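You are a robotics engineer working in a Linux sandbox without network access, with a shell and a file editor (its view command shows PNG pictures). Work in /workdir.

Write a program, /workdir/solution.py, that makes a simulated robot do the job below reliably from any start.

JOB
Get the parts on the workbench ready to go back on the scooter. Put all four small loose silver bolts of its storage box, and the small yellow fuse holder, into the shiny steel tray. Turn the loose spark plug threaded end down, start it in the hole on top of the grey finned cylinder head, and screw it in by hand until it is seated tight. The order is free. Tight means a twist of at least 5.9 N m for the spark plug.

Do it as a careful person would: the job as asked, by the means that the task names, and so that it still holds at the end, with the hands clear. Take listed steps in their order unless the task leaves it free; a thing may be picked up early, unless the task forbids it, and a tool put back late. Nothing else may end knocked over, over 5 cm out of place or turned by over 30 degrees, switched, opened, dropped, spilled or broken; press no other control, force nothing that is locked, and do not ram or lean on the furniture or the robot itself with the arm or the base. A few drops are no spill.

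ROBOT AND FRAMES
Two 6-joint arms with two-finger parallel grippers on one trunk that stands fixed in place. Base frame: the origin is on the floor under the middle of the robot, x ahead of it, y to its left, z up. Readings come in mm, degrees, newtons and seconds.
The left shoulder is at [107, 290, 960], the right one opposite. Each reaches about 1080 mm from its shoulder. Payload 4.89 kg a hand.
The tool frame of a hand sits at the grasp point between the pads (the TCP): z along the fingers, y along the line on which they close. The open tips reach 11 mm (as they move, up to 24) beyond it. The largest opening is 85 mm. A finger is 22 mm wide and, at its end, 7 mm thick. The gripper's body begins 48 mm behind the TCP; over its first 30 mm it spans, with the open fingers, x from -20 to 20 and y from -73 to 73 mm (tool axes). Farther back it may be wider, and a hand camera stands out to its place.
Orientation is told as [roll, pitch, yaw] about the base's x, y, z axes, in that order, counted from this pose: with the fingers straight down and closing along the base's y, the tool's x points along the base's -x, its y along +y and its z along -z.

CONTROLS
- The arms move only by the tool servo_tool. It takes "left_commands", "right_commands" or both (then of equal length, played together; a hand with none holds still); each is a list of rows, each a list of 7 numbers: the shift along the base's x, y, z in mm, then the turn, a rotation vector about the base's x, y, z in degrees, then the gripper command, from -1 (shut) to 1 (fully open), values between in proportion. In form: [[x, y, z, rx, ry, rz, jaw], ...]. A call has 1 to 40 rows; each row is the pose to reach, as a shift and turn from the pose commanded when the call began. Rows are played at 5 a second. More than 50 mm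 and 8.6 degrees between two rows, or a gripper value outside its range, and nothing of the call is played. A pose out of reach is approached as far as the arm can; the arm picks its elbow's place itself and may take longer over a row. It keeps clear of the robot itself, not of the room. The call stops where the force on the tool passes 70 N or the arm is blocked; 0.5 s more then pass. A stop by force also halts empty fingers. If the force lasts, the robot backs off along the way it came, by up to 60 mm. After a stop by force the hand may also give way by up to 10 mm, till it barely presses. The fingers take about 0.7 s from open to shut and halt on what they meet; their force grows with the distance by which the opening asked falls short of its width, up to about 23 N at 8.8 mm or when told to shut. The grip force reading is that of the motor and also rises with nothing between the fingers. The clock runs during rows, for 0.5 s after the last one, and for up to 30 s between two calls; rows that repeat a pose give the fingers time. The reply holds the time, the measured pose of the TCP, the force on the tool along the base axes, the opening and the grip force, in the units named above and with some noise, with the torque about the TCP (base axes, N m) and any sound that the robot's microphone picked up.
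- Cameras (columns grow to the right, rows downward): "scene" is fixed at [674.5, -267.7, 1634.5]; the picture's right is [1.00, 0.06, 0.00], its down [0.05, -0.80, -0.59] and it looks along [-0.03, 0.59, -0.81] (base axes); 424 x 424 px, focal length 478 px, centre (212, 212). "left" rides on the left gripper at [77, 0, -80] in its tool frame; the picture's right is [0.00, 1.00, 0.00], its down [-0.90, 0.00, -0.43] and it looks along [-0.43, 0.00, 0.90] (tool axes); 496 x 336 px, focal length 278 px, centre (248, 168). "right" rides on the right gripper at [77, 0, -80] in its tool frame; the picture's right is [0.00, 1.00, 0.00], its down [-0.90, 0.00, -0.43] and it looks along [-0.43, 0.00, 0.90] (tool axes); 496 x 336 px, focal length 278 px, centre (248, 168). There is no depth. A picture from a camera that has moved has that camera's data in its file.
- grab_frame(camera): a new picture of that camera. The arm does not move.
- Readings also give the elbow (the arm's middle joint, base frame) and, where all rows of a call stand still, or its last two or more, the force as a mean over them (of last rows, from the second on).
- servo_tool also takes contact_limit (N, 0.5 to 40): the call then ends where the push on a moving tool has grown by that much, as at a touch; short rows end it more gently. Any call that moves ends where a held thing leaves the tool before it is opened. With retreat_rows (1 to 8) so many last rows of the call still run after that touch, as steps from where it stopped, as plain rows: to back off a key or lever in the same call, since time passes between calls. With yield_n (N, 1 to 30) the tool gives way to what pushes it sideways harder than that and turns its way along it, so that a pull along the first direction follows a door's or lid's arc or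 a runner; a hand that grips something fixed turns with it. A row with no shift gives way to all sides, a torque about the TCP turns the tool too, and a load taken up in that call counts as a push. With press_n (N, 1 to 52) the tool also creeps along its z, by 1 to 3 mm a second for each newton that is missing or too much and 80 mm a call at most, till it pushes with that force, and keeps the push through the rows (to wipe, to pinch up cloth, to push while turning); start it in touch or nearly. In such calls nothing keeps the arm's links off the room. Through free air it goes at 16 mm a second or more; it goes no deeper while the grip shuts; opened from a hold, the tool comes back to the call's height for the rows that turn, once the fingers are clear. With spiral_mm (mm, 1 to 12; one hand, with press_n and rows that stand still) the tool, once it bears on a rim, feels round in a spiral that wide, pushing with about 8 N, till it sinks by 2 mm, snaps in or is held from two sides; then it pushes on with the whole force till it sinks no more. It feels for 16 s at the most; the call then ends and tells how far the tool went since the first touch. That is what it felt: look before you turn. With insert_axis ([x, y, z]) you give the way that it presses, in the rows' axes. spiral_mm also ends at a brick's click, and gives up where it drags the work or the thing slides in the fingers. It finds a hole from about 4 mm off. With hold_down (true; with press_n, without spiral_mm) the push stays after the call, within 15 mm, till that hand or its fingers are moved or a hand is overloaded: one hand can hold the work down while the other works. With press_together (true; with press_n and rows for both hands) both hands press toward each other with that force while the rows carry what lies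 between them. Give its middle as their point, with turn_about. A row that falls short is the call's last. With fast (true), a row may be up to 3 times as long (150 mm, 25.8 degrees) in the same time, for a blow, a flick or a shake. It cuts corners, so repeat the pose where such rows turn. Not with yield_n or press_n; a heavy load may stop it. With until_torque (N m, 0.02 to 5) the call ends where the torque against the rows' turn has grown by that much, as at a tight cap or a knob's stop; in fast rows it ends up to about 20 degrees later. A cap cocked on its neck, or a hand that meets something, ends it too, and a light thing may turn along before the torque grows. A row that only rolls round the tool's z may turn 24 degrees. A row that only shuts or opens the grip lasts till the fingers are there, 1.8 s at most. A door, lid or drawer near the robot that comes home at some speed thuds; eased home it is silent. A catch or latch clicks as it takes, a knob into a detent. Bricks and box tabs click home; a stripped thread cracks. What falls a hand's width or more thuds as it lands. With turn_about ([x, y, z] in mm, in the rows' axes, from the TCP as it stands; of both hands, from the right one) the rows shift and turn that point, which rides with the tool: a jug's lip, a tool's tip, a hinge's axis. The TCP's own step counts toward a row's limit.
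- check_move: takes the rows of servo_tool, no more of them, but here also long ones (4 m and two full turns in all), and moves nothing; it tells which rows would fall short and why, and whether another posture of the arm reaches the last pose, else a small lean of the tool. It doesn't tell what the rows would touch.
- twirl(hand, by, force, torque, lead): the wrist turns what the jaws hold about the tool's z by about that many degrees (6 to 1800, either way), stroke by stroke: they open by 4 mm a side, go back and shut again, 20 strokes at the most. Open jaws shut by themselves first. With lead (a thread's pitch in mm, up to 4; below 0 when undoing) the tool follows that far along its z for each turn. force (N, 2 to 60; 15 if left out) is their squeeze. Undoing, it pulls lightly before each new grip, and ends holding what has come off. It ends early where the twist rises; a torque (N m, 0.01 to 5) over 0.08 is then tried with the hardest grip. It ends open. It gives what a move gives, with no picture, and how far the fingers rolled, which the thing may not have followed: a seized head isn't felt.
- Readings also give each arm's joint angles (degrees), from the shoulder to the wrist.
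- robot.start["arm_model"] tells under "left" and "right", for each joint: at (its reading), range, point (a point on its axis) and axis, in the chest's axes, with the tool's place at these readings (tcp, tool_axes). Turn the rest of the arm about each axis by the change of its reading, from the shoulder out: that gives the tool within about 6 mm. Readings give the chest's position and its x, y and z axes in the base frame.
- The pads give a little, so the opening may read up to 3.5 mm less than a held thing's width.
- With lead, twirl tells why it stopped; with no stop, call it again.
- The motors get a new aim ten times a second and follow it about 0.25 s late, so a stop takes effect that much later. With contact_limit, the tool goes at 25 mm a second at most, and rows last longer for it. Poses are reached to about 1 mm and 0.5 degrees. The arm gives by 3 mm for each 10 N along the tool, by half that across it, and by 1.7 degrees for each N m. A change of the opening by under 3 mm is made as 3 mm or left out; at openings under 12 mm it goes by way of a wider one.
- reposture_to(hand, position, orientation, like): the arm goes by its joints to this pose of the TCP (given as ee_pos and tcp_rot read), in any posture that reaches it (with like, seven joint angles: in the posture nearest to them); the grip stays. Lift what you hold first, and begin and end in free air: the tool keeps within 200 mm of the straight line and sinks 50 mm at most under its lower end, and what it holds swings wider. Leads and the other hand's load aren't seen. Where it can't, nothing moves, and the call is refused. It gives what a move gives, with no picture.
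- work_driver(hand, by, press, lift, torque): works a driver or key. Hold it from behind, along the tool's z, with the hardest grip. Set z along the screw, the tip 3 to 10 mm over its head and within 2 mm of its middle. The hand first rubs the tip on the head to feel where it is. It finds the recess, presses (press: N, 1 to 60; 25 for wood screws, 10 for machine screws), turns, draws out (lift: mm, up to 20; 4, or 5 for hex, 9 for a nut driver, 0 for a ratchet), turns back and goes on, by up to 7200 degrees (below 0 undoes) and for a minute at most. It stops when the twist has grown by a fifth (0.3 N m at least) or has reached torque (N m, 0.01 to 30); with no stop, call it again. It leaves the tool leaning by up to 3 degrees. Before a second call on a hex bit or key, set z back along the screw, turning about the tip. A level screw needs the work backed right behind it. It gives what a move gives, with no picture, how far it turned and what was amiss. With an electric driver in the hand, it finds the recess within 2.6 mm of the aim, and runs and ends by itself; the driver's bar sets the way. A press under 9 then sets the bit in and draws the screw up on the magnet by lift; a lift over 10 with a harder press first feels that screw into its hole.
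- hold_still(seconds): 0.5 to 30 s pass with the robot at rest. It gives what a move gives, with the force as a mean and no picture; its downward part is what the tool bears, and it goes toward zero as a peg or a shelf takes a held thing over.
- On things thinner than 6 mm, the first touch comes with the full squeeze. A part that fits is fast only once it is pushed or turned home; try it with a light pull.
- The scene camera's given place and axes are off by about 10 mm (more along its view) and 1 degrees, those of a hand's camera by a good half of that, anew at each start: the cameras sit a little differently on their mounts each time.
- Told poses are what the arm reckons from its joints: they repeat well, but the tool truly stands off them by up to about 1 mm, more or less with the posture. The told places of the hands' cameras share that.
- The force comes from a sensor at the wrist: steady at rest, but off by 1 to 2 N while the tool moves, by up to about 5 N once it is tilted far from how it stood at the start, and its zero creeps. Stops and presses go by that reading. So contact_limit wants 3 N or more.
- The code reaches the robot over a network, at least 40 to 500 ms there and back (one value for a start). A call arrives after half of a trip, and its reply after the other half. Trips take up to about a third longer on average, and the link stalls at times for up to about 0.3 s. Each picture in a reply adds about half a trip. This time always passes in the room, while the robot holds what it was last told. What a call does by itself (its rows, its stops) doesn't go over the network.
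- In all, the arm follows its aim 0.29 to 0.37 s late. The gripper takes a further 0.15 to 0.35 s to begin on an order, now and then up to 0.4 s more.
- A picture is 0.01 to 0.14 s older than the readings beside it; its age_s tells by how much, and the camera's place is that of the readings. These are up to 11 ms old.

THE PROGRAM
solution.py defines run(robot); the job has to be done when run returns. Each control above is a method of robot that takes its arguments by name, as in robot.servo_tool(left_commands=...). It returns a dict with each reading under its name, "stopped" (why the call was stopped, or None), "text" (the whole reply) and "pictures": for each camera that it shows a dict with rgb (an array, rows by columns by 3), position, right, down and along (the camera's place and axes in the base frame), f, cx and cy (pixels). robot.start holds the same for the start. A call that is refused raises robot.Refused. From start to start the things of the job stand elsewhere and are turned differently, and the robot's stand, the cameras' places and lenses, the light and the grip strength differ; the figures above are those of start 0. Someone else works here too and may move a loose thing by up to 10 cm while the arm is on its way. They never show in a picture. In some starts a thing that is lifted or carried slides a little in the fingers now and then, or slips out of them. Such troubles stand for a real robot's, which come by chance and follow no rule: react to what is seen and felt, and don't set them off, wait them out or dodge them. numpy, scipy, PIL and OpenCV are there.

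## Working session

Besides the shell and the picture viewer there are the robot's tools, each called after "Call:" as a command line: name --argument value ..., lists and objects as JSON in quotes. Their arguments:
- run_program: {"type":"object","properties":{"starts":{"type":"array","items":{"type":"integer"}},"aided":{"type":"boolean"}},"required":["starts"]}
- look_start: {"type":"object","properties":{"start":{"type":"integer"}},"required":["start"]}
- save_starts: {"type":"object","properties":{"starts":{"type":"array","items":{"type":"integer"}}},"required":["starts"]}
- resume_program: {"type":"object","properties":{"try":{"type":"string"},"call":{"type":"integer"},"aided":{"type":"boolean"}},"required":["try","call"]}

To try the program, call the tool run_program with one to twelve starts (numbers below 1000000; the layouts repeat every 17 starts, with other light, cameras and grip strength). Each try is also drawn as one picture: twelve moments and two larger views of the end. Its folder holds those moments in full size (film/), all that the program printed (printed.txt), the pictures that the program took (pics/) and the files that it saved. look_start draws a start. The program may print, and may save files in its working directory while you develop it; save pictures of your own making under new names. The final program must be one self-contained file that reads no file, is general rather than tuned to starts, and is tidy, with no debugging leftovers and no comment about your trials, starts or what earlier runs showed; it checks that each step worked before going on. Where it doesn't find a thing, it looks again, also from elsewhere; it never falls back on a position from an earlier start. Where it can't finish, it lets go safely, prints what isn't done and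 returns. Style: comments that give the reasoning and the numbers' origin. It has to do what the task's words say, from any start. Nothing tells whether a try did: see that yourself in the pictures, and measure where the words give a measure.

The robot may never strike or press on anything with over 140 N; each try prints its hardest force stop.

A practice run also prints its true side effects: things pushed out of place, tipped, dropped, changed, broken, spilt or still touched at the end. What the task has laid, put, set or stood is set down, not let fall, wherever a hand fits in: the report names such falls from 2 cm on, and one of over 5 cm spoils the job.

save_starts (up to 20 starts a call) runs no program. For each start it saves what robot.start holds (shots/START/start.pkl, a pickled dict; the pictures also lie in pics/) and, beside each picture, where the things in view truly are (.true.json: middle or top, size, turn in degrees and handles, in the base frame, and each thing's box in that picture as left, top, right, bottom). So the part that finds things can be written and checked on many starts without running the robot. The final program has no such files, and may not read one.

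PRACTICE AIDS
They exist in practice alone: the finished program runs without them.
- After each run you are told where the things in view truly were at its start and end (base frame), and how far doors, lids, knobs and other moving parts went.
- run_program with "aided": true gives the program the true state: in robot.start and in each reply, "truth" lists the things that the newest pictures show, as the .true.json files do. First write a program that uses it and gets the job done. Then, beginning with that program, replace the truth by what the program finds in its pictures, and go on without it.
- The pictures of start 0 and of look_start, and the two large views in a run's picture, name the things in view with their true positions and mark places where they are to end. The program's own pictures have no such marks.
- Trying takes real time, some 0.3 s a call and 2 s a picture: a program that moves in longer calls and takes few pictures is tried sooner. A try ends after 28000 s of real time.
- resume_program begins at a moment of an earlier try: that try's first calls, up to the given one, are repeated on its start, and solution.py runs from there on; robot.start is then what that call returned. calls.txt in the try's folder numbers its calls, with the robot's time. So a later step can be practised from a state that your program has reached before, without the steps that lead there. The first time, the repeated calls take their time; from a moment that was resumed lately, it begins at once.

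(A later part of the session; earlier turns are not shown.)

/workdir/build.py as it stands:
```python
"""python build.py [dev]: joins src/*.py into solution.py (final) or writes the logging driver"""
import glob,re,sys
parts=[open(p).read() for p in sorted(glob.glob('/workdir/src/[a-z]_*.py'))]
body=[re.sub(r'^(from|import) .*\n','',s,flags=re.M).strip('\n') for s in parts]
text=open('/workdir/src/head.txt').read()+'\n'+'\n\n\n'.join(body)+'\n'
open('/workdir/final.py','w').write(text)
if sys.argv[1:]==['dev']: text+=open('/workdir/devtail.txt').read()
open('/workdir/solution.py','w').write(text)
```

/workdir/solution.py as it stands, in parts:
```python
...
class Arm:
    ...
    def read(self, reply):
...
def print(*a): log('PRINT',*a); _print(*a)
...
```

```bash
cd /workdir && cat src/h_spanner.py src/i_job.py
```

```text
from g_plug import *
from contextlib import suppress

# The spanner, from its middle: the socket's mouth at 77.5 mm, the T bar at -72.5. It lies with the socket raised by 4 degrees.
SPANNER_OUTLINE = np.vstack([block((5, 77.5), (-11, 11), (-11, 11), 12), block((-78, 5), (-6, 6), (-6, 6), 12),
                             block((-78, -67), (-90, 90), (-5, 5), 12)])
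MOUTH, BAR = 77.5, -72.5
PLAY = 8                                # the room between the fingers and the T bar over them, while the spanner is carried
OVER = 55 + PLAY                        # so high over the boss, the mouth clears the seated plug by 8 mm
TIGHT, AIM = 5.9, 7.2                   # N m: what is asked, and that with a margin for the sensor and the socket's drag
# Ways to take the spanner, the best first: by how much the fingers lean toward its socket, and the hand's yaw on it.
TO_RAISE = [(28, 180), (35, 180), (20, 180)]                    # slanted, so that the wrist can stand it up
TO_SHIFT = list(product((0, 15, -15, 28), (180, 0)))            # from whichever side is free


def lying(work, spanner):
    """The axes and the middle of the spanner as it lies on the bench."""
    return turn(spanner.yaw * UP) @ turn([0, -4.4, 0]), at(spanner.point, work.bench + 10.6)


def shaft_grips(work, spanner, home, arms, ways):
    """Grips on the shaft, near the centre of weight; the same hold must reach the spanner's home.

    The shaft has twelve flats and rolls off its edges, so the hand is rolled by 15 degrees to meet two flats.
    """
    for arm, (lean, yaw), rolled in product(arms, ways, (15, -15)):
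        poses = []
        for axes, middle in lying(work, spanner), lying(work, home):
            R, p = axes @ turn([rolled, 0, 0]) @ attitude(yaw, (lean - 4.4, 0, 0)), middle - 14 * axes[:, 0]
            # The finger tips go as deep as they can, their lowest corner 1.5 mm over the bench.
            p = p + R[:, 2] * ((p + hand_points(24) @ R.T)[:, 2].min() - work.bench - 1.5) / -R[2, 2]
            poses += [(p, R), (p + 60 * UP, R)]
        yield Option(abs(lean - ways[0][0]) / 4, arm, 24, poses)


def take_spanner(work, home, ways):
    room, spanner = work.room, work.known("spanner")
    room.take(spanner)
    option = work.choose(shaft_grips(work, spanner, home, work.arms, ways))
    room.put("spanner", spanner)
    if option:
        spanner = work.examine("spanner", spanner)
        room.take(spanner)
        option = work.choose(shaft_grips(work, spanner, home, [work.arm], ways))
    if option is None:
        raise Trouble("the spanner lies where it cannot be taken")
    axes, middle = lying(work, spanner)
    work.pick(option, (9, 15), middle + SPANNER_OUTLINE @ axes.T, deeper=2.5)
    return as_held(work, axes, middle + MOUTH * axes[:, 0])


def tipping(work, hold, mouth, R):
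    """Poses that tip the spanner from where it lies, with the tool's axes R, up onto its mouth.

    The mouth stays 8 mm over its place, so the spanner, should it slip out, falls back to where it lay.
    """
    arm, axis, options = work.arm, hold.axes[:, 0], []
    pitch = unit(np.cross(UP, R @ axis)) * np.degrees(np.arccos(-R[2] @ axis))
    points = np.vstack([hand_points(arm.width), arm.load])
    for off in 0, 20, -20, 40, -40, 60, -60:
        # The wrist may need a turn about the upright. That comes late, when the T bar is clear of its neighbours.
        turns = [turn(off * s ** 2 * UP) @ turn(pitch * s) @ R for s in np.linspace(0, 1, 13)]
        poses = [(at(mouth - Rk @ hold.foot, work.bench + 8 - (points @ Rk[2]).min()), Rk) for Rk in turns]
        options.append(Option(abs(off) / 10, arm, arm.width, poses + [(poses[-1][0] + 140 * UP, turns[-1])]))
    option = work.choose(options)
    if option is None:
        raise Trouble("the arm cannot tip the spanner about its mouth and lift it")
    return option.poses[:-1]


def close_on_shaft(arm, hold):
    """Shuts the fingers on the standing spanner; tells whether they have it."""
    if 9 < arm.grip(0) < 15:
        arm.load = np.vstack([hold.foot + (SPANNER_OUTLINE + [slid - MOUTH, 0, 0]) @ hold.axes.T for slid in (0, PLAY)])
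    return arm.load is not None


def raise_spanner(work, hold):
    """Stands the spanner that has just been taken on its mouth, and takes it anew there. Returns the new hold.

    The bench allowed only the finger tips to grip. Deep between the pads and under its T bar, it cannot slide out.
    """
    arm = work.arm
    *via, (p, R) = tipping(work, hold, arm.p + arm.R @ hold.foot, arm.R)
    arm.go(p, R, within=1, via=via)
    if not arm.feel(p - 15 * UP, R):
        raise Trouble("the spanner does not come to stand on the bench")
    arm.go(arm.p + 1.5 * UP, R)                                 # takes the push off
    mouth, arm.load = at(arm.p + R @ hold.foot, work.bench), None
    # It would topple from 7 degrees on; fingers that open by 4 mm a side keep it within 3.
    arm.grip(20)
    # The shaft is to cross the pads 13 mm behind their tips. The T bar's radius and half a slanted finger make 17 mm.
    hold = hold._replace(foot=[0, 0, tip_length(12) - 13] + (MOUTH - BAR - 17 - PLAY) * hold.axes[:, 0])
    arm.go(mouth - R @ hold.foot, R, within=1)
    if not close_on_shaft(arm, hold):
        raise Trouble("the spanner has not stayed standing")
    return hold


def lay_spanner(work, hold, home):
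    """Lays the spanner down as it lay at first, but up to 15 mm farther from its neighbours."""
    arm, (axes, middle) = work.arm, lying(work, home)
    R, mouth = axes @ hold.axes.T, middle + MOUTH * axes[:, 0]
    hand = hand_points(25) @ R.T
    # In the deeper hold the finger tips meet the bench first, and the spanner sinks the last centimetre between them.
    place = lambda spot: np.maximum(spot - R @ hold.foot, [-np.inf, -np.inf, work.bench - hand[:, 2].min()])
    points = place(mouth) + np.vstack([hand, arm.load @ R.T])
    shifts = [np.zeros(3)] + [15 * heading(angle) for angle in range(0, 360, 30)]
    shift = max((shift for shift in shifts if arm.reaches((place(mouth + shift), R))),
                key=lambda shift: min(work.room.clearance(points + shift), 18), default=None)
    if shift is None:
        raise Trouble("the arm does not reach the spanner's place")
    if arm.R[2] @ hold.axes[:, 0] < -0.5:                       # it is upright
        *via, last = tipping(work, hold, mouth + shift, R)[::-1]
        work.travel(*via[0])
        arm.go(*last, via=via[1:])
    else:
        work.travel(place(mouth + shift) + 22 * UP, R)
    if not work.lower(place(mouth + shift), R, early=12):
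        raise Trouble("the spanner does not come to lie in its place")
    work.room.put("spanner", home._replace(point=home.point + shift))


def lower_socket(arm, hold, centre, above, R):
    """Feels the socket's way down from the pose above the plug; tells whether it is over the hexagon."""
    mouth = lambda: (arm.p + arm.R @ hold.foot - centre)[2]
    # The mouth may land on the terminal, 47 mm over the boss, or on the ceramic, 39 to 34, which it passes from 3 mm off.
    # From the collar down, 17, it is guided. The pads centre it, so it can be off only in the direction of their lean.
    for off in 0, 4, -4, 8, -8, 12, -12:
        spot = above + off * heading(yaw_of(hold, R))
        arm.go(spot, R, within=0.7, via=[(at(arm.p, above[2]), R)])
        arm.feel(spot - (OVER + 6) * UP, R, step=3)
        if mouth() < 32:
            break
    # Over the plug, and not beside it, the socket is held from both sides.
    arm.play([[0, 0, 3, 0, 0, 0]])
    across, forces = unit(np.cross(arm.R[:, 2], UP)), []
    for shift in 6, -12, 6:
        arm.play([np.r_[shift * across, 0, 0, 0]] * 3)
        forces.append(arm.force @ across)
    return mouth() < 35 and forces[1] - forces[0] > 1.8


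def fit_socket(work, hold, centre, corners):
    """Sets the spanner on the plug, its T bar along the hexagon's corners, and lets go. Returns the hold's yaw."""
    arm, options = work.arm, []
    for yaw in corners + np.arange(30, 360, 60):
        # The hand has to get there again when the spanner has turned by some 20 degrees.
        poses = [upright(hold, centre + height * UP, yaw - turned) for turned, height in ((0, OVER), (0, 0), (25, 0), (25, OVER))]
        options.append(Option(abs(wrap(yaw - 10 - bearing(centre - arm.chain.base))) / 15, arm, 34, poses))
    option = work.choose(options)
    if option is None:
        raise Trouble("the hand has no room to set the spanner on the plug")
    above, R = option.poses[0]
    work.travel(above, R)
    try:
        if not lower_socket(arm, hold, centre, above, R):
            arm.move(at(arm.p, above[2]), arm.R)
            raise Trouble("the socket does not go over the plug")
    except Lost as lost:
        print(f"Over the plug, {lost}")                         # it has most likely dropped onto it, as the twist will show
    # If it still stands on the hexagon's corners, it sinks by its own weight once it is turned.
    yaw, arm.load = yaw_of(hold, arm.R), None
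    arm.grip(34)
    work.fix("standing spanner", centre)
    low = at(arm.p, above[2] - OVER)                            # under the T bar, however far that sinks
    arm.go(low - 70 * arm.R[:, 2], arm.R, via=[(low, arm.R)])
    return yaw


def lever(work, centre, yaw):
    """Turns the T bar with the flanks of the open fingers, as a pure couple. Returns the twist and the spanner's new yaw."""
    middle, options = centre + (MOUTH - BAR - 2) * UP, []
    for arm, lean, back in product(work.arms, (0, 6, 12), (0, 180)):
        # The fingers start 45 degrees off the bar and meet it at 20; the plug is tight some 15 degrees later.
        R = attitude(yaw + back + 45, lean * heading(bearing(centre - arm.chain.base) + 30))
        poses = [(middle + 45 * UP, R), (middle + 45 * UP, turn(-85 * UP) @ R)]
        options.append(Option(lean + np.linalg.norm(centre - arm.chain.base) / 100, arm, 85, poses))
    option = work.choose(options)
    if option is None:
        raise Trouble("no arm reaches the spanner's T bar")
    arm, (above, R) = option.arm, option.poses[0]
    arm.opening = 85
    work.travel(above, R)
    arm.go(above, R, within=1)
    if arm.feel(middle, R, step=5):
        arm.go(above, R)
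        raise Trouble("the fingers do not get past the T bar")
    arm.rest()
    free, twist, asked = arm.moment[2], 0.0, 0
    while twist < AIM and asked < 80:
        # Arm and seat together take up at most 0.6 N m for each degree that is asked.
        step = np.clip((AIM - twist) / 0.6, 0.8, 6)
        if arm.play([[0, 0, 0, 0, 0, -step / 2]] + [[0, 0, 0, 0, 0, -step]] * 3):
            break
        twist, asked = arm.moment[2] - free, asked + step
    yaw += min(wrap(bearing(arm.R[:, 1]) - bearing(R[:, 1])) + 25, 0)
    arm.play([[0, 0, 0, 0, 0, 3 * k] for k in range(1, 10)])
    arm.move(above, R)
    return twist, yaw


def pull_spanner(work, arm, hold, centre, yaw):
    """Takes the spanner off the plug."""
    work.use(arm)
    p, R = upright(hold, centre, yaw)
    arm.opening = 34
    work.travel(p - 130 * R[:, 2], R)
    arm.go(p - 40 * R[:, 2], R, within=1)
    arm.feel(p, R, step=8, limit=5)
    if close_on_shaft(arm, hold):
        with suppress(Lost):                                    # it then sinks back onto the plug
            if not arm.feel(p + OVER * UP, R, step=3, limit=20):
                return work.fix("standing spanner", None)
    arm.load = None
    arm.grip(34)
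    arm.go(p - 130 * R[:, 2], R, via=[(at(arm.p, p[2]), R)])
    raise Trouble("the spanner does not come off the plug")


class Tightening:
    """The last few degrees, with the spanner: at 60 N and 9 mm from the axis, fingers slip over the corners at 0.55 N m."""

    def __init__(self, centre, corners):
        self.centre, self.corners = centre, corners
        self.twist = 0.0
        self.home = None                # where the spanner lay at first
        self.standing = None            # the arm, hold and yaw with which it was left on the plug

    def advance(self, work):
        """Goes on from wherever the spanner is, till the plug is tight and the spanner back in its place."""
        if work.room.all("spanner") or not self.standing:
            spanner, self.standing = work.known("spanner"), None
            self.home = self.home or spanner
            work.fix("standing spanner", None)
            # Half of the 5 cm and 30 degrees by which it may be out of place, as after a slip.
            if np.linalg.norm(spanner.point - self.home.point) > 25 or abs(wrap(spanner.yaw - self.home.yaw)) > 15:
                lay_spanner(work, take_spanner(work, self.home, TO_SHIFT), self.home)
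            if self.twist >= TIGHT:
                return
            hold = raise_spanner(work, take_spanner(work, self.home, TO_RAISE))
            self.standing = work.arm, hold, fit_socket(work, hold, self.centre, self.corners)
        arm, hold, yaw = self.standing
        for _ in range(3):
            if self.twist < AIM:
                twist, yaw = lever(work, self.centre, yaw)
                self.twist, self.standing, self.corners = max(twist, self.twist), (arm, hold, yaw), yaw + 90
        if self.twist < 0.5:
            self.standing = None
            raise Trouble("the fingers meet no spanner on the plug")
        pull_spanner(work, arm, hold, self.centre, yaw)         # the same hold lays it on the same side
        self.standing = None
        lay_spanner(work, hold, self.home)
        if self.twist < TIGHT:
            raise Trouble(f"the twist rose to {self.twist:.1f} N m only")
from h_spanner import *


def fit_plug(work):
    """Starts the plug, screws it down with the fingers and tightens it. Returns what is not done."""
    undone, last = "the plug is not started in its hole", None
    try:
        hole = persist(work, start_plug)
        undone = "the plug is not screwed down"
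        last = Tightening(*persist(work, run_down, hole, tries=2))
        undone = "the plug is not tight"
        persist(work, last.advance, tries=7)
    except Trouble:
        return ["the spanner is not back in its place" if last and last.twist >= TIGHT else undone]
    print(f"The plug is tight with {last.twist:.1f} N m; the last degrees were turned with the plug spanner.")
    return []


def check_bystanders(work):
    """Each slip is followed by a survey. Bare wood 60 mm wide where a thing stood at first means that the thing was knocked."""
    room, points = work.room, work.room.patch.points()
    gone = room.distances((work.first_room.carved > 0) & (room.height() == 0) & (room.insets > 0) & work.near(points))
    return [f"the thing that stood at {np.round(room.xy[gone == gone.max()][0])} is out of its place"] if gone.max() > 30 else []


def stand_clear(work):
    if work.arm:
        work.park(work.arm)
    return []


def run(robot):
    work, undone = Workplace(robot), []
    # The plug comes first: should it slip out over the tray, it knocks no parts out of that.
    for aim, step in (("fitting the plug", fit_plug), ("filling the tray", tidy_up),
                      ("checking the other things", check_bystanders), ("clearing the hands", stand_clear)):
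        try:
            if work.room is None:
                work.survey()
            undone += step(work)
        except Trouble as trouble:
            undone.append(f"{aim}, as {trouble}")
            work.let_go()
    print("Not done: " + "; ".join(undone) if undone else "The job is done.")
```

```bash
cd /workdir && python build.py && python - <<'E'
import ast,re
s=open('solution.py').read()
t=ast.parse(s)
print(len(s.splitlines()),'lines; longest',max(map(len,s.splitlines())))
names=[n.id for n in ast.walk(t) if isinstance(n,ast.Name) and isinstance(n.ctx,ast.Load)]+[n.attr for n in ast.walk(t) if isinstance(n,ast.Attribute) and isinstance(n.ctx,ast.Load)]
defs=[n.name for n in ast.walk(t) if isinstance(n,(ast.FunctionDef,ast.ClassDef))]+[n.id for n in ast.walk(t) if isinstance(n,ast.Name) and isinstance(n.ctx,ast.Store)]+[n.attr for n in ast.walk(t) if isinstance(n,ast.Attribute) and isinstance(n.ctx,ast.Store)]
for n in ast.walk(t):
    if isinstance(n,(ast.Import,ast.ImportFrom)): defs+=[a.asname or a.name for a in n.names]
print('unused',sorted({d for d in defs if d not in names}))
import builtins
args=[a.arg for n in ast.walk(t) if isinstance(n,ast.arguments) for a in n.args+n.kwonlyargs+[x for x in (n.vararg,n.kwarg) if x]]+[n.name for n in ast.walk(t) if isinstance(n,ast.ExceptHandler)]
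print('undefined',sorted({n.id for n in ast.walk(t) if isinstance(n,ast.Name) and isinstance(n.ctx,ast.Load)}-set(defs)-set(args)-set(dir(builtins))))
print([l for l in s.splitlines() if re.search(r'truth|open\(|trial|earlier run|debug|TODO',l)])
E
rm -rf src_062; cp -r src src_062; cp solution.py solution_062.py
```

```text
1772 lines; longest 130
unused ['_', '__init__', 'dull', 'run', 'tint']
undefined []
[]
```

Call:
run_program --starts '[600,601,602,603,604,605,606,607,608,609,610,611]' --aided false

```text
start 600: the program ran to its end; ended at 854 s after 495 calls; force stops 0; side effects: none; picture: runs/062_start600/film.png
truly, at the start (base frame, mm): box bolt middle [400.0, -57.0, 807.0], turned -93.0 degrees; parts tray middle [411.0, -168.0, 812.0], turned 25.0 degrees; box bolt middle [370.0, 23.0, 807.0], turned -96.0 degrees; box bolt middle [308.0, 92.0, 811.0], turned 159.0 degrees; box bolt middle [409.0, 20.0, 811.0], turned -148.0 degrees; fuse holder middle [370.0, 161.0, 806.0], turned -171.0 degrees; cylinder head middle [700.0, 120.0, 849.0], turned -90.0 degrees; drive case cover middle [600.0, 369.0, 813.0], turned -90.0 degrees; 8 mm T-wrench middle [615.0, -152.0, 806.0], turned 0.0 degrees; scooter battery middle [720.0, -100.0, 850.0], turned -15.0 degrees; plug spanner middle [790.0, 407.0, 811.0], turned 0.0 degrees; spark plug middle [466.0, 180.0, 808.0], turned -90.0 degrees; funnel middle [940.0, 300.0, 862.0], turned -90.0 degrees; motor oil bottle middle [960.0, 460.0, 911.0], turned -80.0 degrees; measuring jug middle [940.0, 100.0, 872.0], turned -90.0 degrees
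truly, at the end (base frame, mm): box bolt middle [362.0, -170.0, 811.0], turned 24.0 degrees; parts tray middle [411.0, -168.0, 812.0], turned 25.0 degrees; box bolt middle [453.0, -166.0, 811.0], turned 24.0 degrees; box bolt middle [418.0, -186.0, 815.0], turned -149.0 degrees; box bolt middle [380.0, -204.0, 815.0], turned -72.0 degrees; fuse holder middle [422.0, -143.0, 810.0], turned -156.0 degrees; cylinder head middle [700.0, 120.0, 849.0], turned -90.0 degrees; drive case cover middle [600.0, 369.0, 813.0], turned -90.0 degrees
truly, parts that move: left bench drawer slides from 0 (shut) to 340 (open) mm: 0 at the start, 0 to 0 on the way, 0 at the end
The plug is tight with 7.5 N m; the last degrees were turned with the plug spanner.
The job is done.

start 601: the program ran to its end; ended at 913 s after 526 calls; force stops 0; side effects: none; picture: runs/062_start601/film.png
truly, at the start (base frame, mm): box bolt middle [350.0, -7.0, 807.0], turned -93.0 degrees; parts tray middle [472.0, 115.0, 812.0], turned -9.0 degrees; box bolt middle [320.0, 73.0, 807.0], turned -96.0 degrees; box bolt middle [301.0, 116.0, 811.0], turned 21.0 degrees; box bolt middle [230.0, 236.0, 811.0], turned 61.0 degrees; fuse holder middle [254.0, 153.0, 806.0], turned -66.0 degrees; cylinder head middle [650.0, 170.0, 849.0], turned -90.0 degrees; drive case cover middle [550.0, 419.0, 813.0], turned -90.0 degrees; plug spanner middle [740.0, 457.0, 811.0], turned 0.0 degrees; motor oil bottle middle [910.0, 510.0, 911.0], turned -80.0 degrees; scooter battery middle [670.0, -50.0, 850.0], turned -15.0 degrees; 8 mm T-wrench middle [565.0, -102.0, 806.0], turned 0.0 degrees; funnel middle [890.0, 350.0, 862.0], turned -90.0 degrees; spark plug middle [416.0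, 230.0, 808.0], turned -90.0 degrees
truly, at the end (base frame, mm): box bolt middle [478.0, 75.0, 811.0], turned 171.0 degrees; parts tray middle [434.0, 63.0, 812.0], turned -10.0 degrees; box bolt middle [471.0, 43.0, 810.0], turned -108.0 degrees; box bolt middle [391.0, 89.0, 815.0], turned 65.0 degrees; box bolt middle [436.0, 82.0, 815.0], turned 8.0 degrees; fuse holder middle [413.0, 44.0, 810.0], turned -8.0 degrees; cylinder head middle [650.0, 170.0, 849.0], turned -90.0 degrees; drive case cover middle [550.0, 419.0, 813.0], turned -90.0 degrees
truly, parts that move: left bench drawer slides from 0 (shut) to 340 (open) mm: 0 at the start, 0 to 0 on the way, 0 at the end
The plug is tight with 7.6 N m; the last degrees were turned with the plug spanner.
The job is done.

start 602: the program ran to its end; ended at 1397 s after 701 calls; force stops 0; side effects: none; picture: runs/062_start602/film.png
truly, at the start (base frame, mm): box bolt middle [400.0, -157.0, 807.0], turned -93.0 degrees; parts tray middle [500.0, -70.0, 812.0], turned -90.0 degrees; box bolt middle [370.0, -77.0, 807.0], turned -96.0 degrees; box bolt middle [454.0, -184.0, 811.0], turned -119.0 degrees; box bolt middle [478.0, 31.0, 811.0], turned 112.0 degrees; fuse holder middle [330.0, 172.0, 806.0], turned 99.0 degrees; cylinder head middle [700.0, 20.0, 849.0], turned -90.0 degrees; drive case cover middle [600.0, 269.0, 813.0], turned -90.0 degrees; spark plug middle [466.0, 80.0, 808.0], turned -90.0 degrees; 8 mm T-wrench middle [615.0, -252.0, 806.0], turned 0.0 degrees; scooter battery middle [720.0, -200.0, 850.0], turned -15.0 degrees; plug spanner middle [790.0, 307.0, 811.0], turned 0.0 degrees; funnel middle [940.0, 200.0, 862.0], turned -90.0 degrees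; measuring jug middle [940.0, 0.0, 872.0], turned -90.0 degrees
truly, at the end (base frame, mm): box bolt middle [520.0, -27.0, 811.0], turned -91.0 degrees; parts tray middle [500.0, -70.0, 812.0], turned -90.0 degrees; box bolt middle [521.0, -114.0, 810.0], turned 141.0 degrees; box bolt middle [482.0, -114.0, 815.0], turned -107.0 degrees; box bolt middle [520.0, -72.0, 815.0], turned -159.0 degrees; fuse holder middle [482.0, -49.0, 810.0], turned 90.0 degrees; cylinder head middle [700.0, 20.0, 849.0], turned -90.0 degrees
truly, parts that move: left bench drawer slides from 0 (shut) to 340 (open) mm: 0 at the start, 0 to 0 on the way, 0 at the end
Trouble: it slipped out of the left hand at [ 725.  157. 1100.]
Trouble: it slipped out of the left hand at [770. 296. 865.]
The plug is tight with 7.7 N m; the last degrees were turned with the plug spanner.
The job is done.

start 603: the program ran to its end; ended at 908 s after 520 calls; force stops 0; side effects: none; picture: runs/062_start603/film.png
truly, at the start (base frame, mm): box bolt middle [400.0, -257.0, 807.0], turned -93.0 degrees; parts tray middle [500.0, -170.0, 812.0], turned -90.0 degrees; box bolt middle [370.0, -177.0, 807.0], turned -96.0 degrees; box bolt middle [505.0, 53.0, 811.0], turned 142.0 degrees; box bolt middle [318.0, 133.0, 811.0], turned 99.0 degrees; fuse holder middle [286.0, -21.0, 806.0], turned -90.0 degrees; cylinder head middle [700.0, -80.0, 849.0], turned -90.0 degrees; drive case cover middle [600.0, 169.0, 813.0], turned -90.0 degrees; 8 mm T-wrench middle [615.0, -352.0, 806.0], turned 0.0 degrees; scooter battery middle [720.0, -300.0, 850.0], turned -15.0 degrees; spark plug middle [466.0, -20.0, 808.0], turned -90.0 degrees; plug spanner middle [790.0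, 207.0, 811.0], turned 0.0 degrees
truly, at the end (base frame, mm): box bolt middle [519.0, -211.0, 811.0], turned 1.0 degrees; parts tray middle [500.0, -170.0, 812.0], turned -90.0 degrees; box bolt middle [482.0, -211.0, 811.0], turned 0.0 degrees; box bolt middle [515.0, -128.0, 815.0], turned 106.0 degrees; box bolt middle [516.0, -171.0, 815.0], turned 32.0 degrees; fuse holder middle [482.0, -151.0, 810.0], turned -90.0 degrees; cylinder head middle [700.0, -80.0, 849.0], turned -90.0 degrees; 8 mm T-wrench middle [615.0, -352.0, 806.0], turned 0.0 degrees
truly, parts that move: left bench drawer slides from 0 (shut) to 340 (open) mm: 0 at the start, 0 to 0 on the way, 0 at the end
The plug is tight with 7.2 N m; the last degrees were turned with the plug spanner.
With the fuse: the fingers closed to 0 mm at [287.  -1. 827.]
The job is done.

start 604: the program ran to its end; ended at 993 s after 508 calls; force stops 0; side effects: none; picture: runs/062_start604/film.png
truly, at the start (base frame, mm): box bolt middle [350.0, -7.0, 807.0], turned -93.0 degrees; parts tray middle [450.0, 80.0, 812.0], turned -90.0 degrees; box bolt middle [320.0, 73.0, 807.0], turned -96.0 degrees; box bolt middle [313.0, 286.0, 811.0], turned -168.0 degrees; box bolt middle [307.0, 248.0, 811.0], turned 31.0 degrees; fuse holder middle [339.0, 390.0, 806.0], turned -80.0 degrees; cylinder head middle [650.0, 170.0, 849.0], turned -90.0 degrees; scooter battery middle [670.0, -50.0, 850.0], turned -15.0 degrees; 8 mm T-wrench middle [565.0, -102.0, 806.0], turned 0.0 degrees; drive case cover middle [550.0, 419.0, 813.0], turned -90.0 degrees; spark plug middle [416.0, 230.0, 808.0], turned -90.0 degrees; plug spanner middle [740.0, 457.0, 811.0], turned 0.0 degrees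; measuring jug middle [890.0, 150.0, 872.0], turned -90.0 degrees; air box lid middle [880.0, -120.0, 871.0], turned -90.0 degrees; motor oil bottle middle [910.0, 510.0, 911.0], turned -80.0 degrees; air filter box middle [880.0, -100.0, 825.0], turned -90.0 degrees
truly, at the end (base frame, mm): box bolt middle [468.0, 37.0, 811.0], turned 90.0 degrees; parts tray middle [450.0, 80.0, 812.0], turned -90.0 degrees; box bolt middle [430.0, 40.0, 811.0], turned -90.0 degrees; box bolt middle [465.0, 81.0, 815.0], turned -140.0 degrees; box bolt middle [464.0, 122.0, 815.0], turned 104.0 degrees; fuse holder middle [431.0, 98.0, 810.0], turned -90.0 degrees; cylinder head middle [650.0, 170.0, 849.0], turned -90.0 degrees; drive case cover middle [550.0, 419.0, 813.0], turned -90.0 degrees
truly, parts that move: left bench drawer slides from 0 (shut) to 340 (open) mm: 0 at the start, 0 to 0 on the way, 0 at the end
The plug is tight with 7.7 N m; the last degrees were turned with the plug spanner.
The job is done.

start 605: the program ran to its end; ended at 1484 s after 793 calls; force stops 0; side effects: none; picture: runs/062_start605/film.png
truly, at the start (base frame, mm): box bolt middle [500.0, -257.0, 807.0], turned -93.0 degrees; parts tray middle [600.0, -115.0, 812.0], turned 167.0 degrees; box bolt middle [470.0, -177.0, 807.0], turned -96.0 degrees; box bolt middle [486.0, 14.0, 811.0], turned 101.0 degrees; box bolt middle [485.0, 210.0, 811.0], turned 83.0 degrees; fuse holder middle [559.0, 51.0, 806.0], turned -59.0 degrees; cylinder head middle [800.0, -80.0, 849.0], turned -90.0 degrees; 8 mm T-wrench middle [715.0, -352.0, 806.0], turned 0.0 degrees; scooter battery middle [820.0, -300.0, 850.0], turned -15.0 degrees; drive case cover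 middle [700.0, 169.0, 813.0], turned -90.0 degrees; spark plug middle [566.0, -20.0, 808.0], turned -90.0 degrees
truly, at the end (base frame, mm): box bolt middle [501.0, -67.0, 811.0], turned 168.0 degrees; parts tray middle [538.0, -94.0, 812.0], turned 167.0 degrees; box bolt middle [575.0, -121.0, 811.0], turned 168.0 degrees; box bolt middle [580.0, -88.0, 815.0], turned 131.0 degrees; box bolt middle [541.0, -77.0, 815.0], turned 3.0 degrees; fuse holder middle [559.0, 51.0, 806.0], turned -59.0 degrees; cylinder head middle [800.0, -80.0, 849.0], turned -90.0 degrees
truly, parts that move: left bench drawer slides from 0 (shut) to 340 (open) mm: 0 at the start, 0 to 0 on the way, 0 at the end; right bench drawer slides from 0 (shut) to 340 (open) mm: 0 at the start, 0 to 0 on the way, 0 at the end
Trouble: the fingers met something 17 mm over [554. -21. 826.]
The plug is tight with 7.3 N m; the last degrees were turned with the plug spanner.
Not done: fuse holder not in the tray: 1

start 606: the program ran to its end; ended at 1007 s after 523 calls; force stops 0; side effects: none; picture: runs/062_start606/film.png
truly, at the start (base frame, mm): box bolt middle [350.0, -307.0, 807.0], turned -93.0 degrees; parts tray middle [450.0, -220.0, 812.0], turned -90.0 degrees; box bolt middle [320.0, -227.0, 807.0], turned -96.0 degrees; box bolt middle [303.0, 35.0, 811.0], turned -102.0 degrees; box bolt middle [373.0, -144.0, 811.0], turned -133.0 degrees; fuse holder middle [365.0, 16.0, 806.0], turned -2.0 degrees; cylinder head middle [650.0, -130.0, 849.0], turned -90.0 degrees; drive case cover middle [550.0, 119.0, 813.0], turned -90.0 degrees; 8 mm T-wrench middle [565.0, -402.0, 806.0], turned 0.0 degrees; scooter battery middle [670.0, -350.0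, 850.0], turned -15.0 degrees; plug spanner middle [740.0, 157.0, 811.0], turned 0.0 degrees; spark plug middle [416.0, -70.0, 808.0], turned -90.0 degrees; motor oil bottle middle [910.0, 210.0, 911.0], turned -80.0 degrees; funnel middle [890.0, 50.0, 862.0], turned -90.0 degrees
truly, at the end (base frame, mm): box bolt middle [470.0, -179.0, 811.0], turned -90.0 degrees; parts tray middle [450.0, -220.0, 812.0], turned -90.0 degrees; box bolt middle [470.0, -265.0, 811.0], turned 90.0 degrees; box bolt middle [466.0, -222.0, 815.0], turned -163.0 degrees; box bolt middle [431.0, -263.0, 815.0], turned -129.0 degrees; fuse holder middle [433.0, -201.0, 810.0], turned -90.0 degrees; cylinder head middle [650.0, -130.0, 849.0], turned -90.0 degrees; 8 mm T-wrench middle [565.0, -402.0, 806.0], turned 0.0 degrees
truly, parts that move: left bench drawer slides from 0 (shut) to 340 (open) mm: 0 at the start, 0 to 0 on the way, 0 at the end
The plug is tight with 7.5 N m; the last degrees were turned with the plug spanner.
With the fuse: the fingers closed to 0 mm at [343.  17. 826.]
The job is done.

start 607: the program ran to its end; ended at 961 s after 508 calls; force stops 0; side effects: none; picture: runs/062_start607/film.png
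truly, at the start (base frame, mm): box bolt middle [747.0, -111.0, 807.0], turned -48.0 degrees; parts tray middle [757.0, 21.0, 812.0], turned -45.0 degrees; box bolt middle [669.0, -75.0, 807.0], turned -51.0 degrees; box bolt middle [639.0, -132.0, 811.0], turned 145.0 degrees; box bolt middle [514.0, -2.0, 811.0], turned -23.0 degrees; fuse holder middle [466.0, 64.0, 806.0], turned 9.0 degrees; cylinder head middle [834.0, 226.0, 849.0], turned -45.0 degrees; drive case cover middle [588.0, 332.0, 813.0], turned -45.0 degrees; spark plug middle [626.0, 103.0, 808.0], turned -45.0 degrees; left bench drawer middle [661.0, 31.0, 670.0], slid to 0.0 (shut 0.0, open 340.0)
truly, at the end (base frame, mm): box bolt middle [773.0, -19.0, 811.0], turned -45.0 degrees; parts tray middle [757.0, 21.0, 812.0], turned -45.0 degrees; box bolt middle [799.0, 8.0, 811.0], turned -134.0 degrees; box bolt middle [737.0, 61.0, 815.0], turned -128.0 degrees; box bolt middle [766.0, 31.0, 815.0], turned 67.0 degrees; fuse holder middle [729.0, 25.0, 810.0], turned 135.0 degrees; cylinder head middle [834.0, 226.0, 849.0], turned -45.0 degrees; drive case cover middle [588.0, 332.0, 813.0], turned -45.0 degrees
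truly, parts that move: left bench drawer slides from 0 (shut) to 340 (open) mm: 0 at the start, 0 to 0 on the way, 0 at the end
The plug is tight with 7.4 N m; the last degrees were turned with the plug spanner.
The job is done.

start 608: the program ran to its end; ended at 900 s after 498 calls; force stops 0; side effects: none; picture: runs/062_start608/film.png
truly, at the start (base frame, mm): box bolt middle [550.0, -307.0, 807.0], turned -93.0 degrees; parts tray middle [650.0, -220.0, 812.0], turned -90.0 degrees; box bolt middle [520.0, -227.0, 807.0], turned -96.0 degrees; box bolt middle [652.0, -5.0, 811.0], turned -148.0 degrees; box bolt middle [523.0, 142.0, 811.0], turned 111.0 degrees; fuse holder middle [451.0, -286.0, 806.0], turned -2.0 degrees; cylinder head middle [850.0, -130.0, 849.0], turned -90.0 degrees; 8 mm T-wrench middle [765.0, -402.0, 806.0], turned 0.0 degrees; drive case cover middle [750.0, 119.0, 813.0], turned -90.0 degrees; scooter battery middle [870.0, -350.0, 850.0], turned -15.0 degrees; spark plug middle [616.0, -70.0, 808.0], turned -90.0 degrees
truly, at the end (base frame, mm): box bolt middle [667.0, -262.0, 811.0], turned 0.0 degrees; parts tray middle [650.0, -220.0, 812.0], turned -90.0 degrees; box bolt middle [630.0, -261.0, 811.0], turned -1.0 degrees; box bolt middle [666.0, -181.0, 815.0], turned 178.0 degrees; box bolt middle [665.0, -221.0, 815.0], turned 59.0 degrees; fuse holder middle [632.0, -202.0, 810.0], turned -90.0 degrees; cylinder head middle [850.0, -130.0, 849.0], turned -90.0 degrees
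truly, parts that move: left bench drawer slides from 0 (shut) to 340 (open) mm: 0 at the start, 0 to 0 on the way, 0 at the end
The plug is tight with 7.3 N m; the last degrees were turned with the plug spanner.
The job is done.

start 609: the program ran to its end; ended at 876 s after 483 calls; force stops 0; side effects: none; picture: runs/062_start609/film.png
truly, at the start (base frame, mm): box bolt middle [450.0, -7.0, 807.0], turned -93.0 degrees; parts tray middle [550.0, 80.0, 812.0], turned -90.0 degrees; box bolt middle [420.0, 73.0, 807.0], turned -96.0 degrees; box bolt middle [508.0, -30.0, 811.0], turned 130.0 degrees; box bolt middle [441.0, 273.0, 811.0], turned 37.0 degrees; fuse holder middle [360.0, 204.0, 806.0], turned -1.0 degrees; cylinder head middle [750.0, 170.0, 849.0], turned -90.0 degrees; drive case cover middle [650.0, 419.0, 813.0], turned -90.0 degrees; spark plug middle [516.0, 230.0, 808.0], turned -90.0 degrees; plug spanner middle [840.0, 457.0, 811.0], turned 0.0 degrees; 8 mm T-wrench middle [665.0, -102.0, 806.0], turned 0.0 degrees; scooter battery middle [770.0, -50.0, 850.0], turned -15.0 degrees
truly, at the end (base frame, mm): box bolt middle [571.0, 39.0, 811.0], turned -90.0 degrees; parts tray middle [550.0, 80.0, 812.0], turned -90.0 degrees; box bolt middle [533.0, 36.0, 811.0], turned 91.0 degrees; box bolt middle [564.0, 121.0, 815.0], turned -155.0 degrees; box bolt middle [564.0, 80.0, 815.0], turned 56.0 degrees; fuse holder middle [533.0, 100.0, 810.0], turned 91.0 degrees; cylinder head middle [750.0, 170.0, 849.0], turned -90.0 degrees
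truly, parts that move: left bench drawer slides from 0 (shut) to 340 (open) mm: 0 at the start, 0 to 0 on the way, 0 at the end
The plug is tight with 7.4 N m; the last degrees were turned with the plug spanner.
The job is done.

start 610: the program ran to its end; ended at 1103 s after 508 calls; force stops 0; side effects: none; picture: runs/062_start610/film.png
truly, at the start (base frame, mm): box bolt middle [400.0, 43.0, 807.0], turned -93.0 degrees; parts tray middle [500.0, 130.0, 812.0], turned -90.0 degrees; box bolt middle [370.0, 123.0, 807.0], turned -96.0 degrees; box bolt middle [422.0, 122.0, 811.0], turned -5.0 degrees; box bolt middle [604.0, 249.0, 811.0], turned 89.0 degrees; fuse holder middle [353.0, 267.0, 806.0], turned 42.0 degrees; cylinder head middle [700.0, 220.0, 849.0], turned -90.0 degrees; 8 mm T-wrench middle [615.0, -52.0, 806.0], turned 0.0 degrees; scooter battery middle [720.0, 0.0, 850.0], turned -15.0 degrees; drive case cover middle [600.0, 469.0, 813.0], turned -90.0 degrees; spark plug middle [466.0, 280.0, 808.0], turned -90.0 degrees; plug spanner middle [790.0, 507.0, 811.0], turned 0.0 degrees; lid middle [960.0, 560.0, 1015.0], turned -80.0 degrees; air box lid middle [930.0, -70.0, 871.0], turned -90.0 degrees
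truly, at the end (base frame, mm): box bolt middle [517.0, 176.0, 810.0], turned -49.0 degrees; parts tray middle [500.0, 130.0, 812.0], turned -90.0 degrees; box bolt middle [516.0, 90.0, 811.0], turned 1.0 degrees; box bolt middle [479.0, 90.0, 815.0], turned -10.0 degrees; box bolt middle [514.0, 131.0, 815.0], turned 105.0 degrees; fuse holder middle [482.0, 154.0, 810.0], turned 90.0 degrees; cylinder head middle [700.0, 220.0, 849.0], turned -90.0 degrees; drive case cover middle [600.0, 469.0, 813.0], turned -90.0 degrees
truly, parts that move: left bench drawer slides from 0 (shut) to 340 (open) mm: 0 at the start, 0 to 0 on the way, 0 at the end
The plug is tight with 7.8 N m; the last degrees were turned with the plug spanner.
The job is done.

start 611: the program ran to its end; ended at 1448 s after 802 calls; force stops 0; side effects: none; picture: runs/062_start611/film.png
truly, at the start (base frame, mm): box bolt middle [400.0, -257.0, 807.0], turned -93.0 degrees; parts tray middle [481.0, -109.0, 812.0], turned -5.0 degrees; box bolt middle [370.0, -177.0, 807.0], turned -96.0 degrees; box bolt middle [390.0, 33.0, 811.0], turned -148.0 degrees; box bolt middle [461.0, 293.0, 811.0], turned -62.0 degrees; fuse holder middle [376.0, 113.0, 806.0], turned -165.0 degrees; cylinder head middle [700.0, -80.0, 849.0], turned -90.0 degrees; drive case cover middle [600.0, 169.0, 813.0], turned -90.0 degrees; scooter battery middle [720.0, -300.0, 850.0], turned -15.0 degrees; 8 mm T-wrench middle [615.0, -352.0, 806.0], turned 0.0 degrees; spark plug middle [466.0, -20.0, 808.0], turned -90.0 degrees; plug spanner middle [790.0, 207.0, 811.0], turned 0.0 degrees
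truly, at the end (base frame, mm): box bolt middle [369.0, -65.0, 811.0], turned -3.0 degrees; parts tray middle [412.0, -86.0, 812.0], turned -4.0 degrees; box bolt middle [452.0, -70.0, 811.0], turned -4.0 degrees; box bolt middle [451.0, -109.0, 815.0], turned -116.0 degrees; box bolt middle [413.0, -67.0, 815.0], turned -140.0 degrees; fuse holder middle [386.0, -103.0, 810.0], turned -4.0 degrees; cylinder head middle [700.0, -80.0, 849.0], turned -90.0 degrees; 8 mm T-wrench middle [615.0, -352.0, 806.0], turned 0.0 degrees
truly, parts that move: left bench drawer slides from 0 (shut) to 340 (open) mm: 0 at the start, 0 to 0 on the way, 0 at the end
Trouble: the fingers met something 24 mm over [454. -21. 825.]
Trouble: the fingers met something 18 mm over [455. -12. 825.]
Trouble: it slipped out of the left hand at [782. 229. 889.]
The plug is tight with 7.6 N m; the last degrees were turned with the plug spanner.
The job is done.
```

```bash
cd /workdir && ls runs/062_start605 && ls runs/062_start605/pics | wc -l && ls runs/062_start605/pics | head -100 | tr '\n' ' ' && cat t_map.py && cat rp.py | head -60
```

```text
calls.txt
film
film.png
pics
printed.txt
solution.py
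266
000_left.json 000_left.png 000_right.json 000_right.png 000_scene.json 000_scene.png 007_left.json 007_left.png 011_left.json 011_left.png 014_left.json 014_left.png 018_left.json 018_left.png 022_left.json 022_left.png 025_left.json 025_left.png 029_left.json 029_left.png 032_left.json 032_left.png 036_left.json 036_left.png 040_left.json 040_left.png 044_left.json 044_left.png 050_right.json 050_right.png 054_right.json 054_right.png 057_right.json 057_right.png 061_right.json 061_right.png 065_right.json 065_right.png 068_right.json 068_right.png 072_right.json 072_right.png 075_right.json 075_right.png 079_right.json 079_right.png 083_right.json 083_right.png 087_right.json 087_right.png 094_right.json 094_right.png 098_right.json 098_right.png 103_right.json 103_right.png 108_right.json 108_right.png 123_right.json 123_right.png 126_right.json 126_right.png 130_right.json 130_right.png 133_right.json 133_right.png 136_right.json 136_right.png 140_right.json 140_right.png 143_right.json 143_right.png 146_right.json 146_right.png 150_right.json 150_right.png 153_right.json 153_right.png 156_right.json 156_right.png 164_left.json 164_left.png 168_left.json 168_left.png 171_left.json 171_left.png 174_left.json 174_left.png 177_left.json 177_left.png 181_left.json 181_left.png 184_left.json 184_left.png 187_left.json 187_left.png 191_left.json 191_left.png 194_left.json 194_left.png from rp import *
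from i_job import *
import sys
from mkrooms import Fake
run=sys.argv[1]; k=int(sys.argv[2])
S,b,m=sweeps(run)
room=Room(S[k][0],b,m)
ch=Chart(S[k][0],room.patch)
img=colour(ch)
h=cv2.applyColorMap(np.clip(room.carved*1.3,0,255).astype(np.uint8),cv2.COLORMAP_JET)[...,::-1][::-1]
sheet([img,h],2,'v/map.png',scale=1.6)
print(room.patch.size)
for y in range(40,240,12): print(y,[int(room.carved[room.cells(np.array([x,y,800.]))]) for x in range(810,1000,12)])
"""offline access to a recorded run"""
import glob,pickle,re
from dm import *
def records(run):
    f=open(glob.glob(f'/workdir/runs/{run}/rec.pkl')[0],'rb'); out=[]
    while True:
        try: out.append(pickle.load(f))
        except EOFError: return out
class Replay:
    class Refused(Exception): pass
    def __init__(s,run): s.rec=records(run); s.start=s.rec[0][2]; s.k=0
    def __getattr__(s,name):
        def g(**k):
            s.k+=1; n,_,rep=s.rec[s.k]; assert n==name,(s.k,n,name); return rep
        return g
def run_views(run):
    """all views of a run (with .call, .rgb), cameras calibrated from the first 18"""
    from b_views import View,Camera,calibrate,rough_level
    import os
    rec=records(run); C={'left':Camera(),'right':Camera()}; V=[]; w={}
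    for k,(n,a,rep) in enumerate(rec):
        for s in C:
            if s+'_grip_width' in rep: w[s]=rep[s+'_grip_width']
        if n=='grab_frame' and a['camera'] in C:
            s=a['camera']; v=View(rep['pictures'][s],C[s],w[s]); v.call=k; v.side=s; v.rgb=rep['pictures'][s]['rgb'].astype(np.float32); v.truth=rep.get('truth'); V.append(v)
    N=20 if int(run[:3])<32 else 22
    for c in C.values(): c.learn_wood([v for v in V[:N] if v.camera is c])
    p=glob.glob(f'/workdir/runs/{run}/')[0]+'cal.pkl'
    if not os.path.exists(p):
        b,m=calibrate(V[:N],rough_level(V[:N],range(760,850,10))); pickle.dump((b,m,{s:C[s].mount for s in C}),open(p,'wb'))
    b,m,M=pickle.load(open(p,'rb'))
    for s in C: C[s].mount[:]=M[s]
    T={}
    for n,a,rep in rec[:72]:
        for t in rep.get('truth') or []:
            L=T.setdefault(t['name'],[])
            if all(np.linalg.norm(np.subtract(t['centre'],o['centre']))>5 for o in L): L.append(t)
    return V,b,m,T
def colour(chart):
    l,w,g=np.moveaxis(chart.tones+[0,0.65,0.03],-1,0)
    rgb=np.dstack([l+w/2-g/3,l+2*g/3,l-w/2-g/3]); return (np.exp(rgb)*130*chart.seen[...,None])[::-1]
def restore(work,run):
    """gives a Workplace the room of a recorded run's first survey"""
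    V,b,m,T=run_views(run)
    work.bench,work.marks=b,m
    work.cameras={a:next(v.camera for v in V if v.side==a.side) for a in work.arms}
    work.sweep=lambda:V[:20 if int(run[:3])<32 else 22]; work.park=lambda a:None
    work.survey(); del work.sweep,work.park; work.surveys=1
def sweeps(run):
    """the survey sweeps of a run: (views, truth by name), with bench and marks"""
    V,b,m,_=run_views(run)
    import re
    ends=[int(x) for x in re.findall(r'#(\d+) survey',open(glob.glob(f'/workdir/runs/{run}/log.txt')[0]).read())]
    out=[]
    for e in ends:
        S=[v for v in V if e-(64 if int(run[:3])<32 else 70)<v.call<=e and abs(v.told[0][2]-1200)<6]
        T={}
        for v in S:
            for t in v.truth or []:
                L=T.setdefault(t['name'],[])
```

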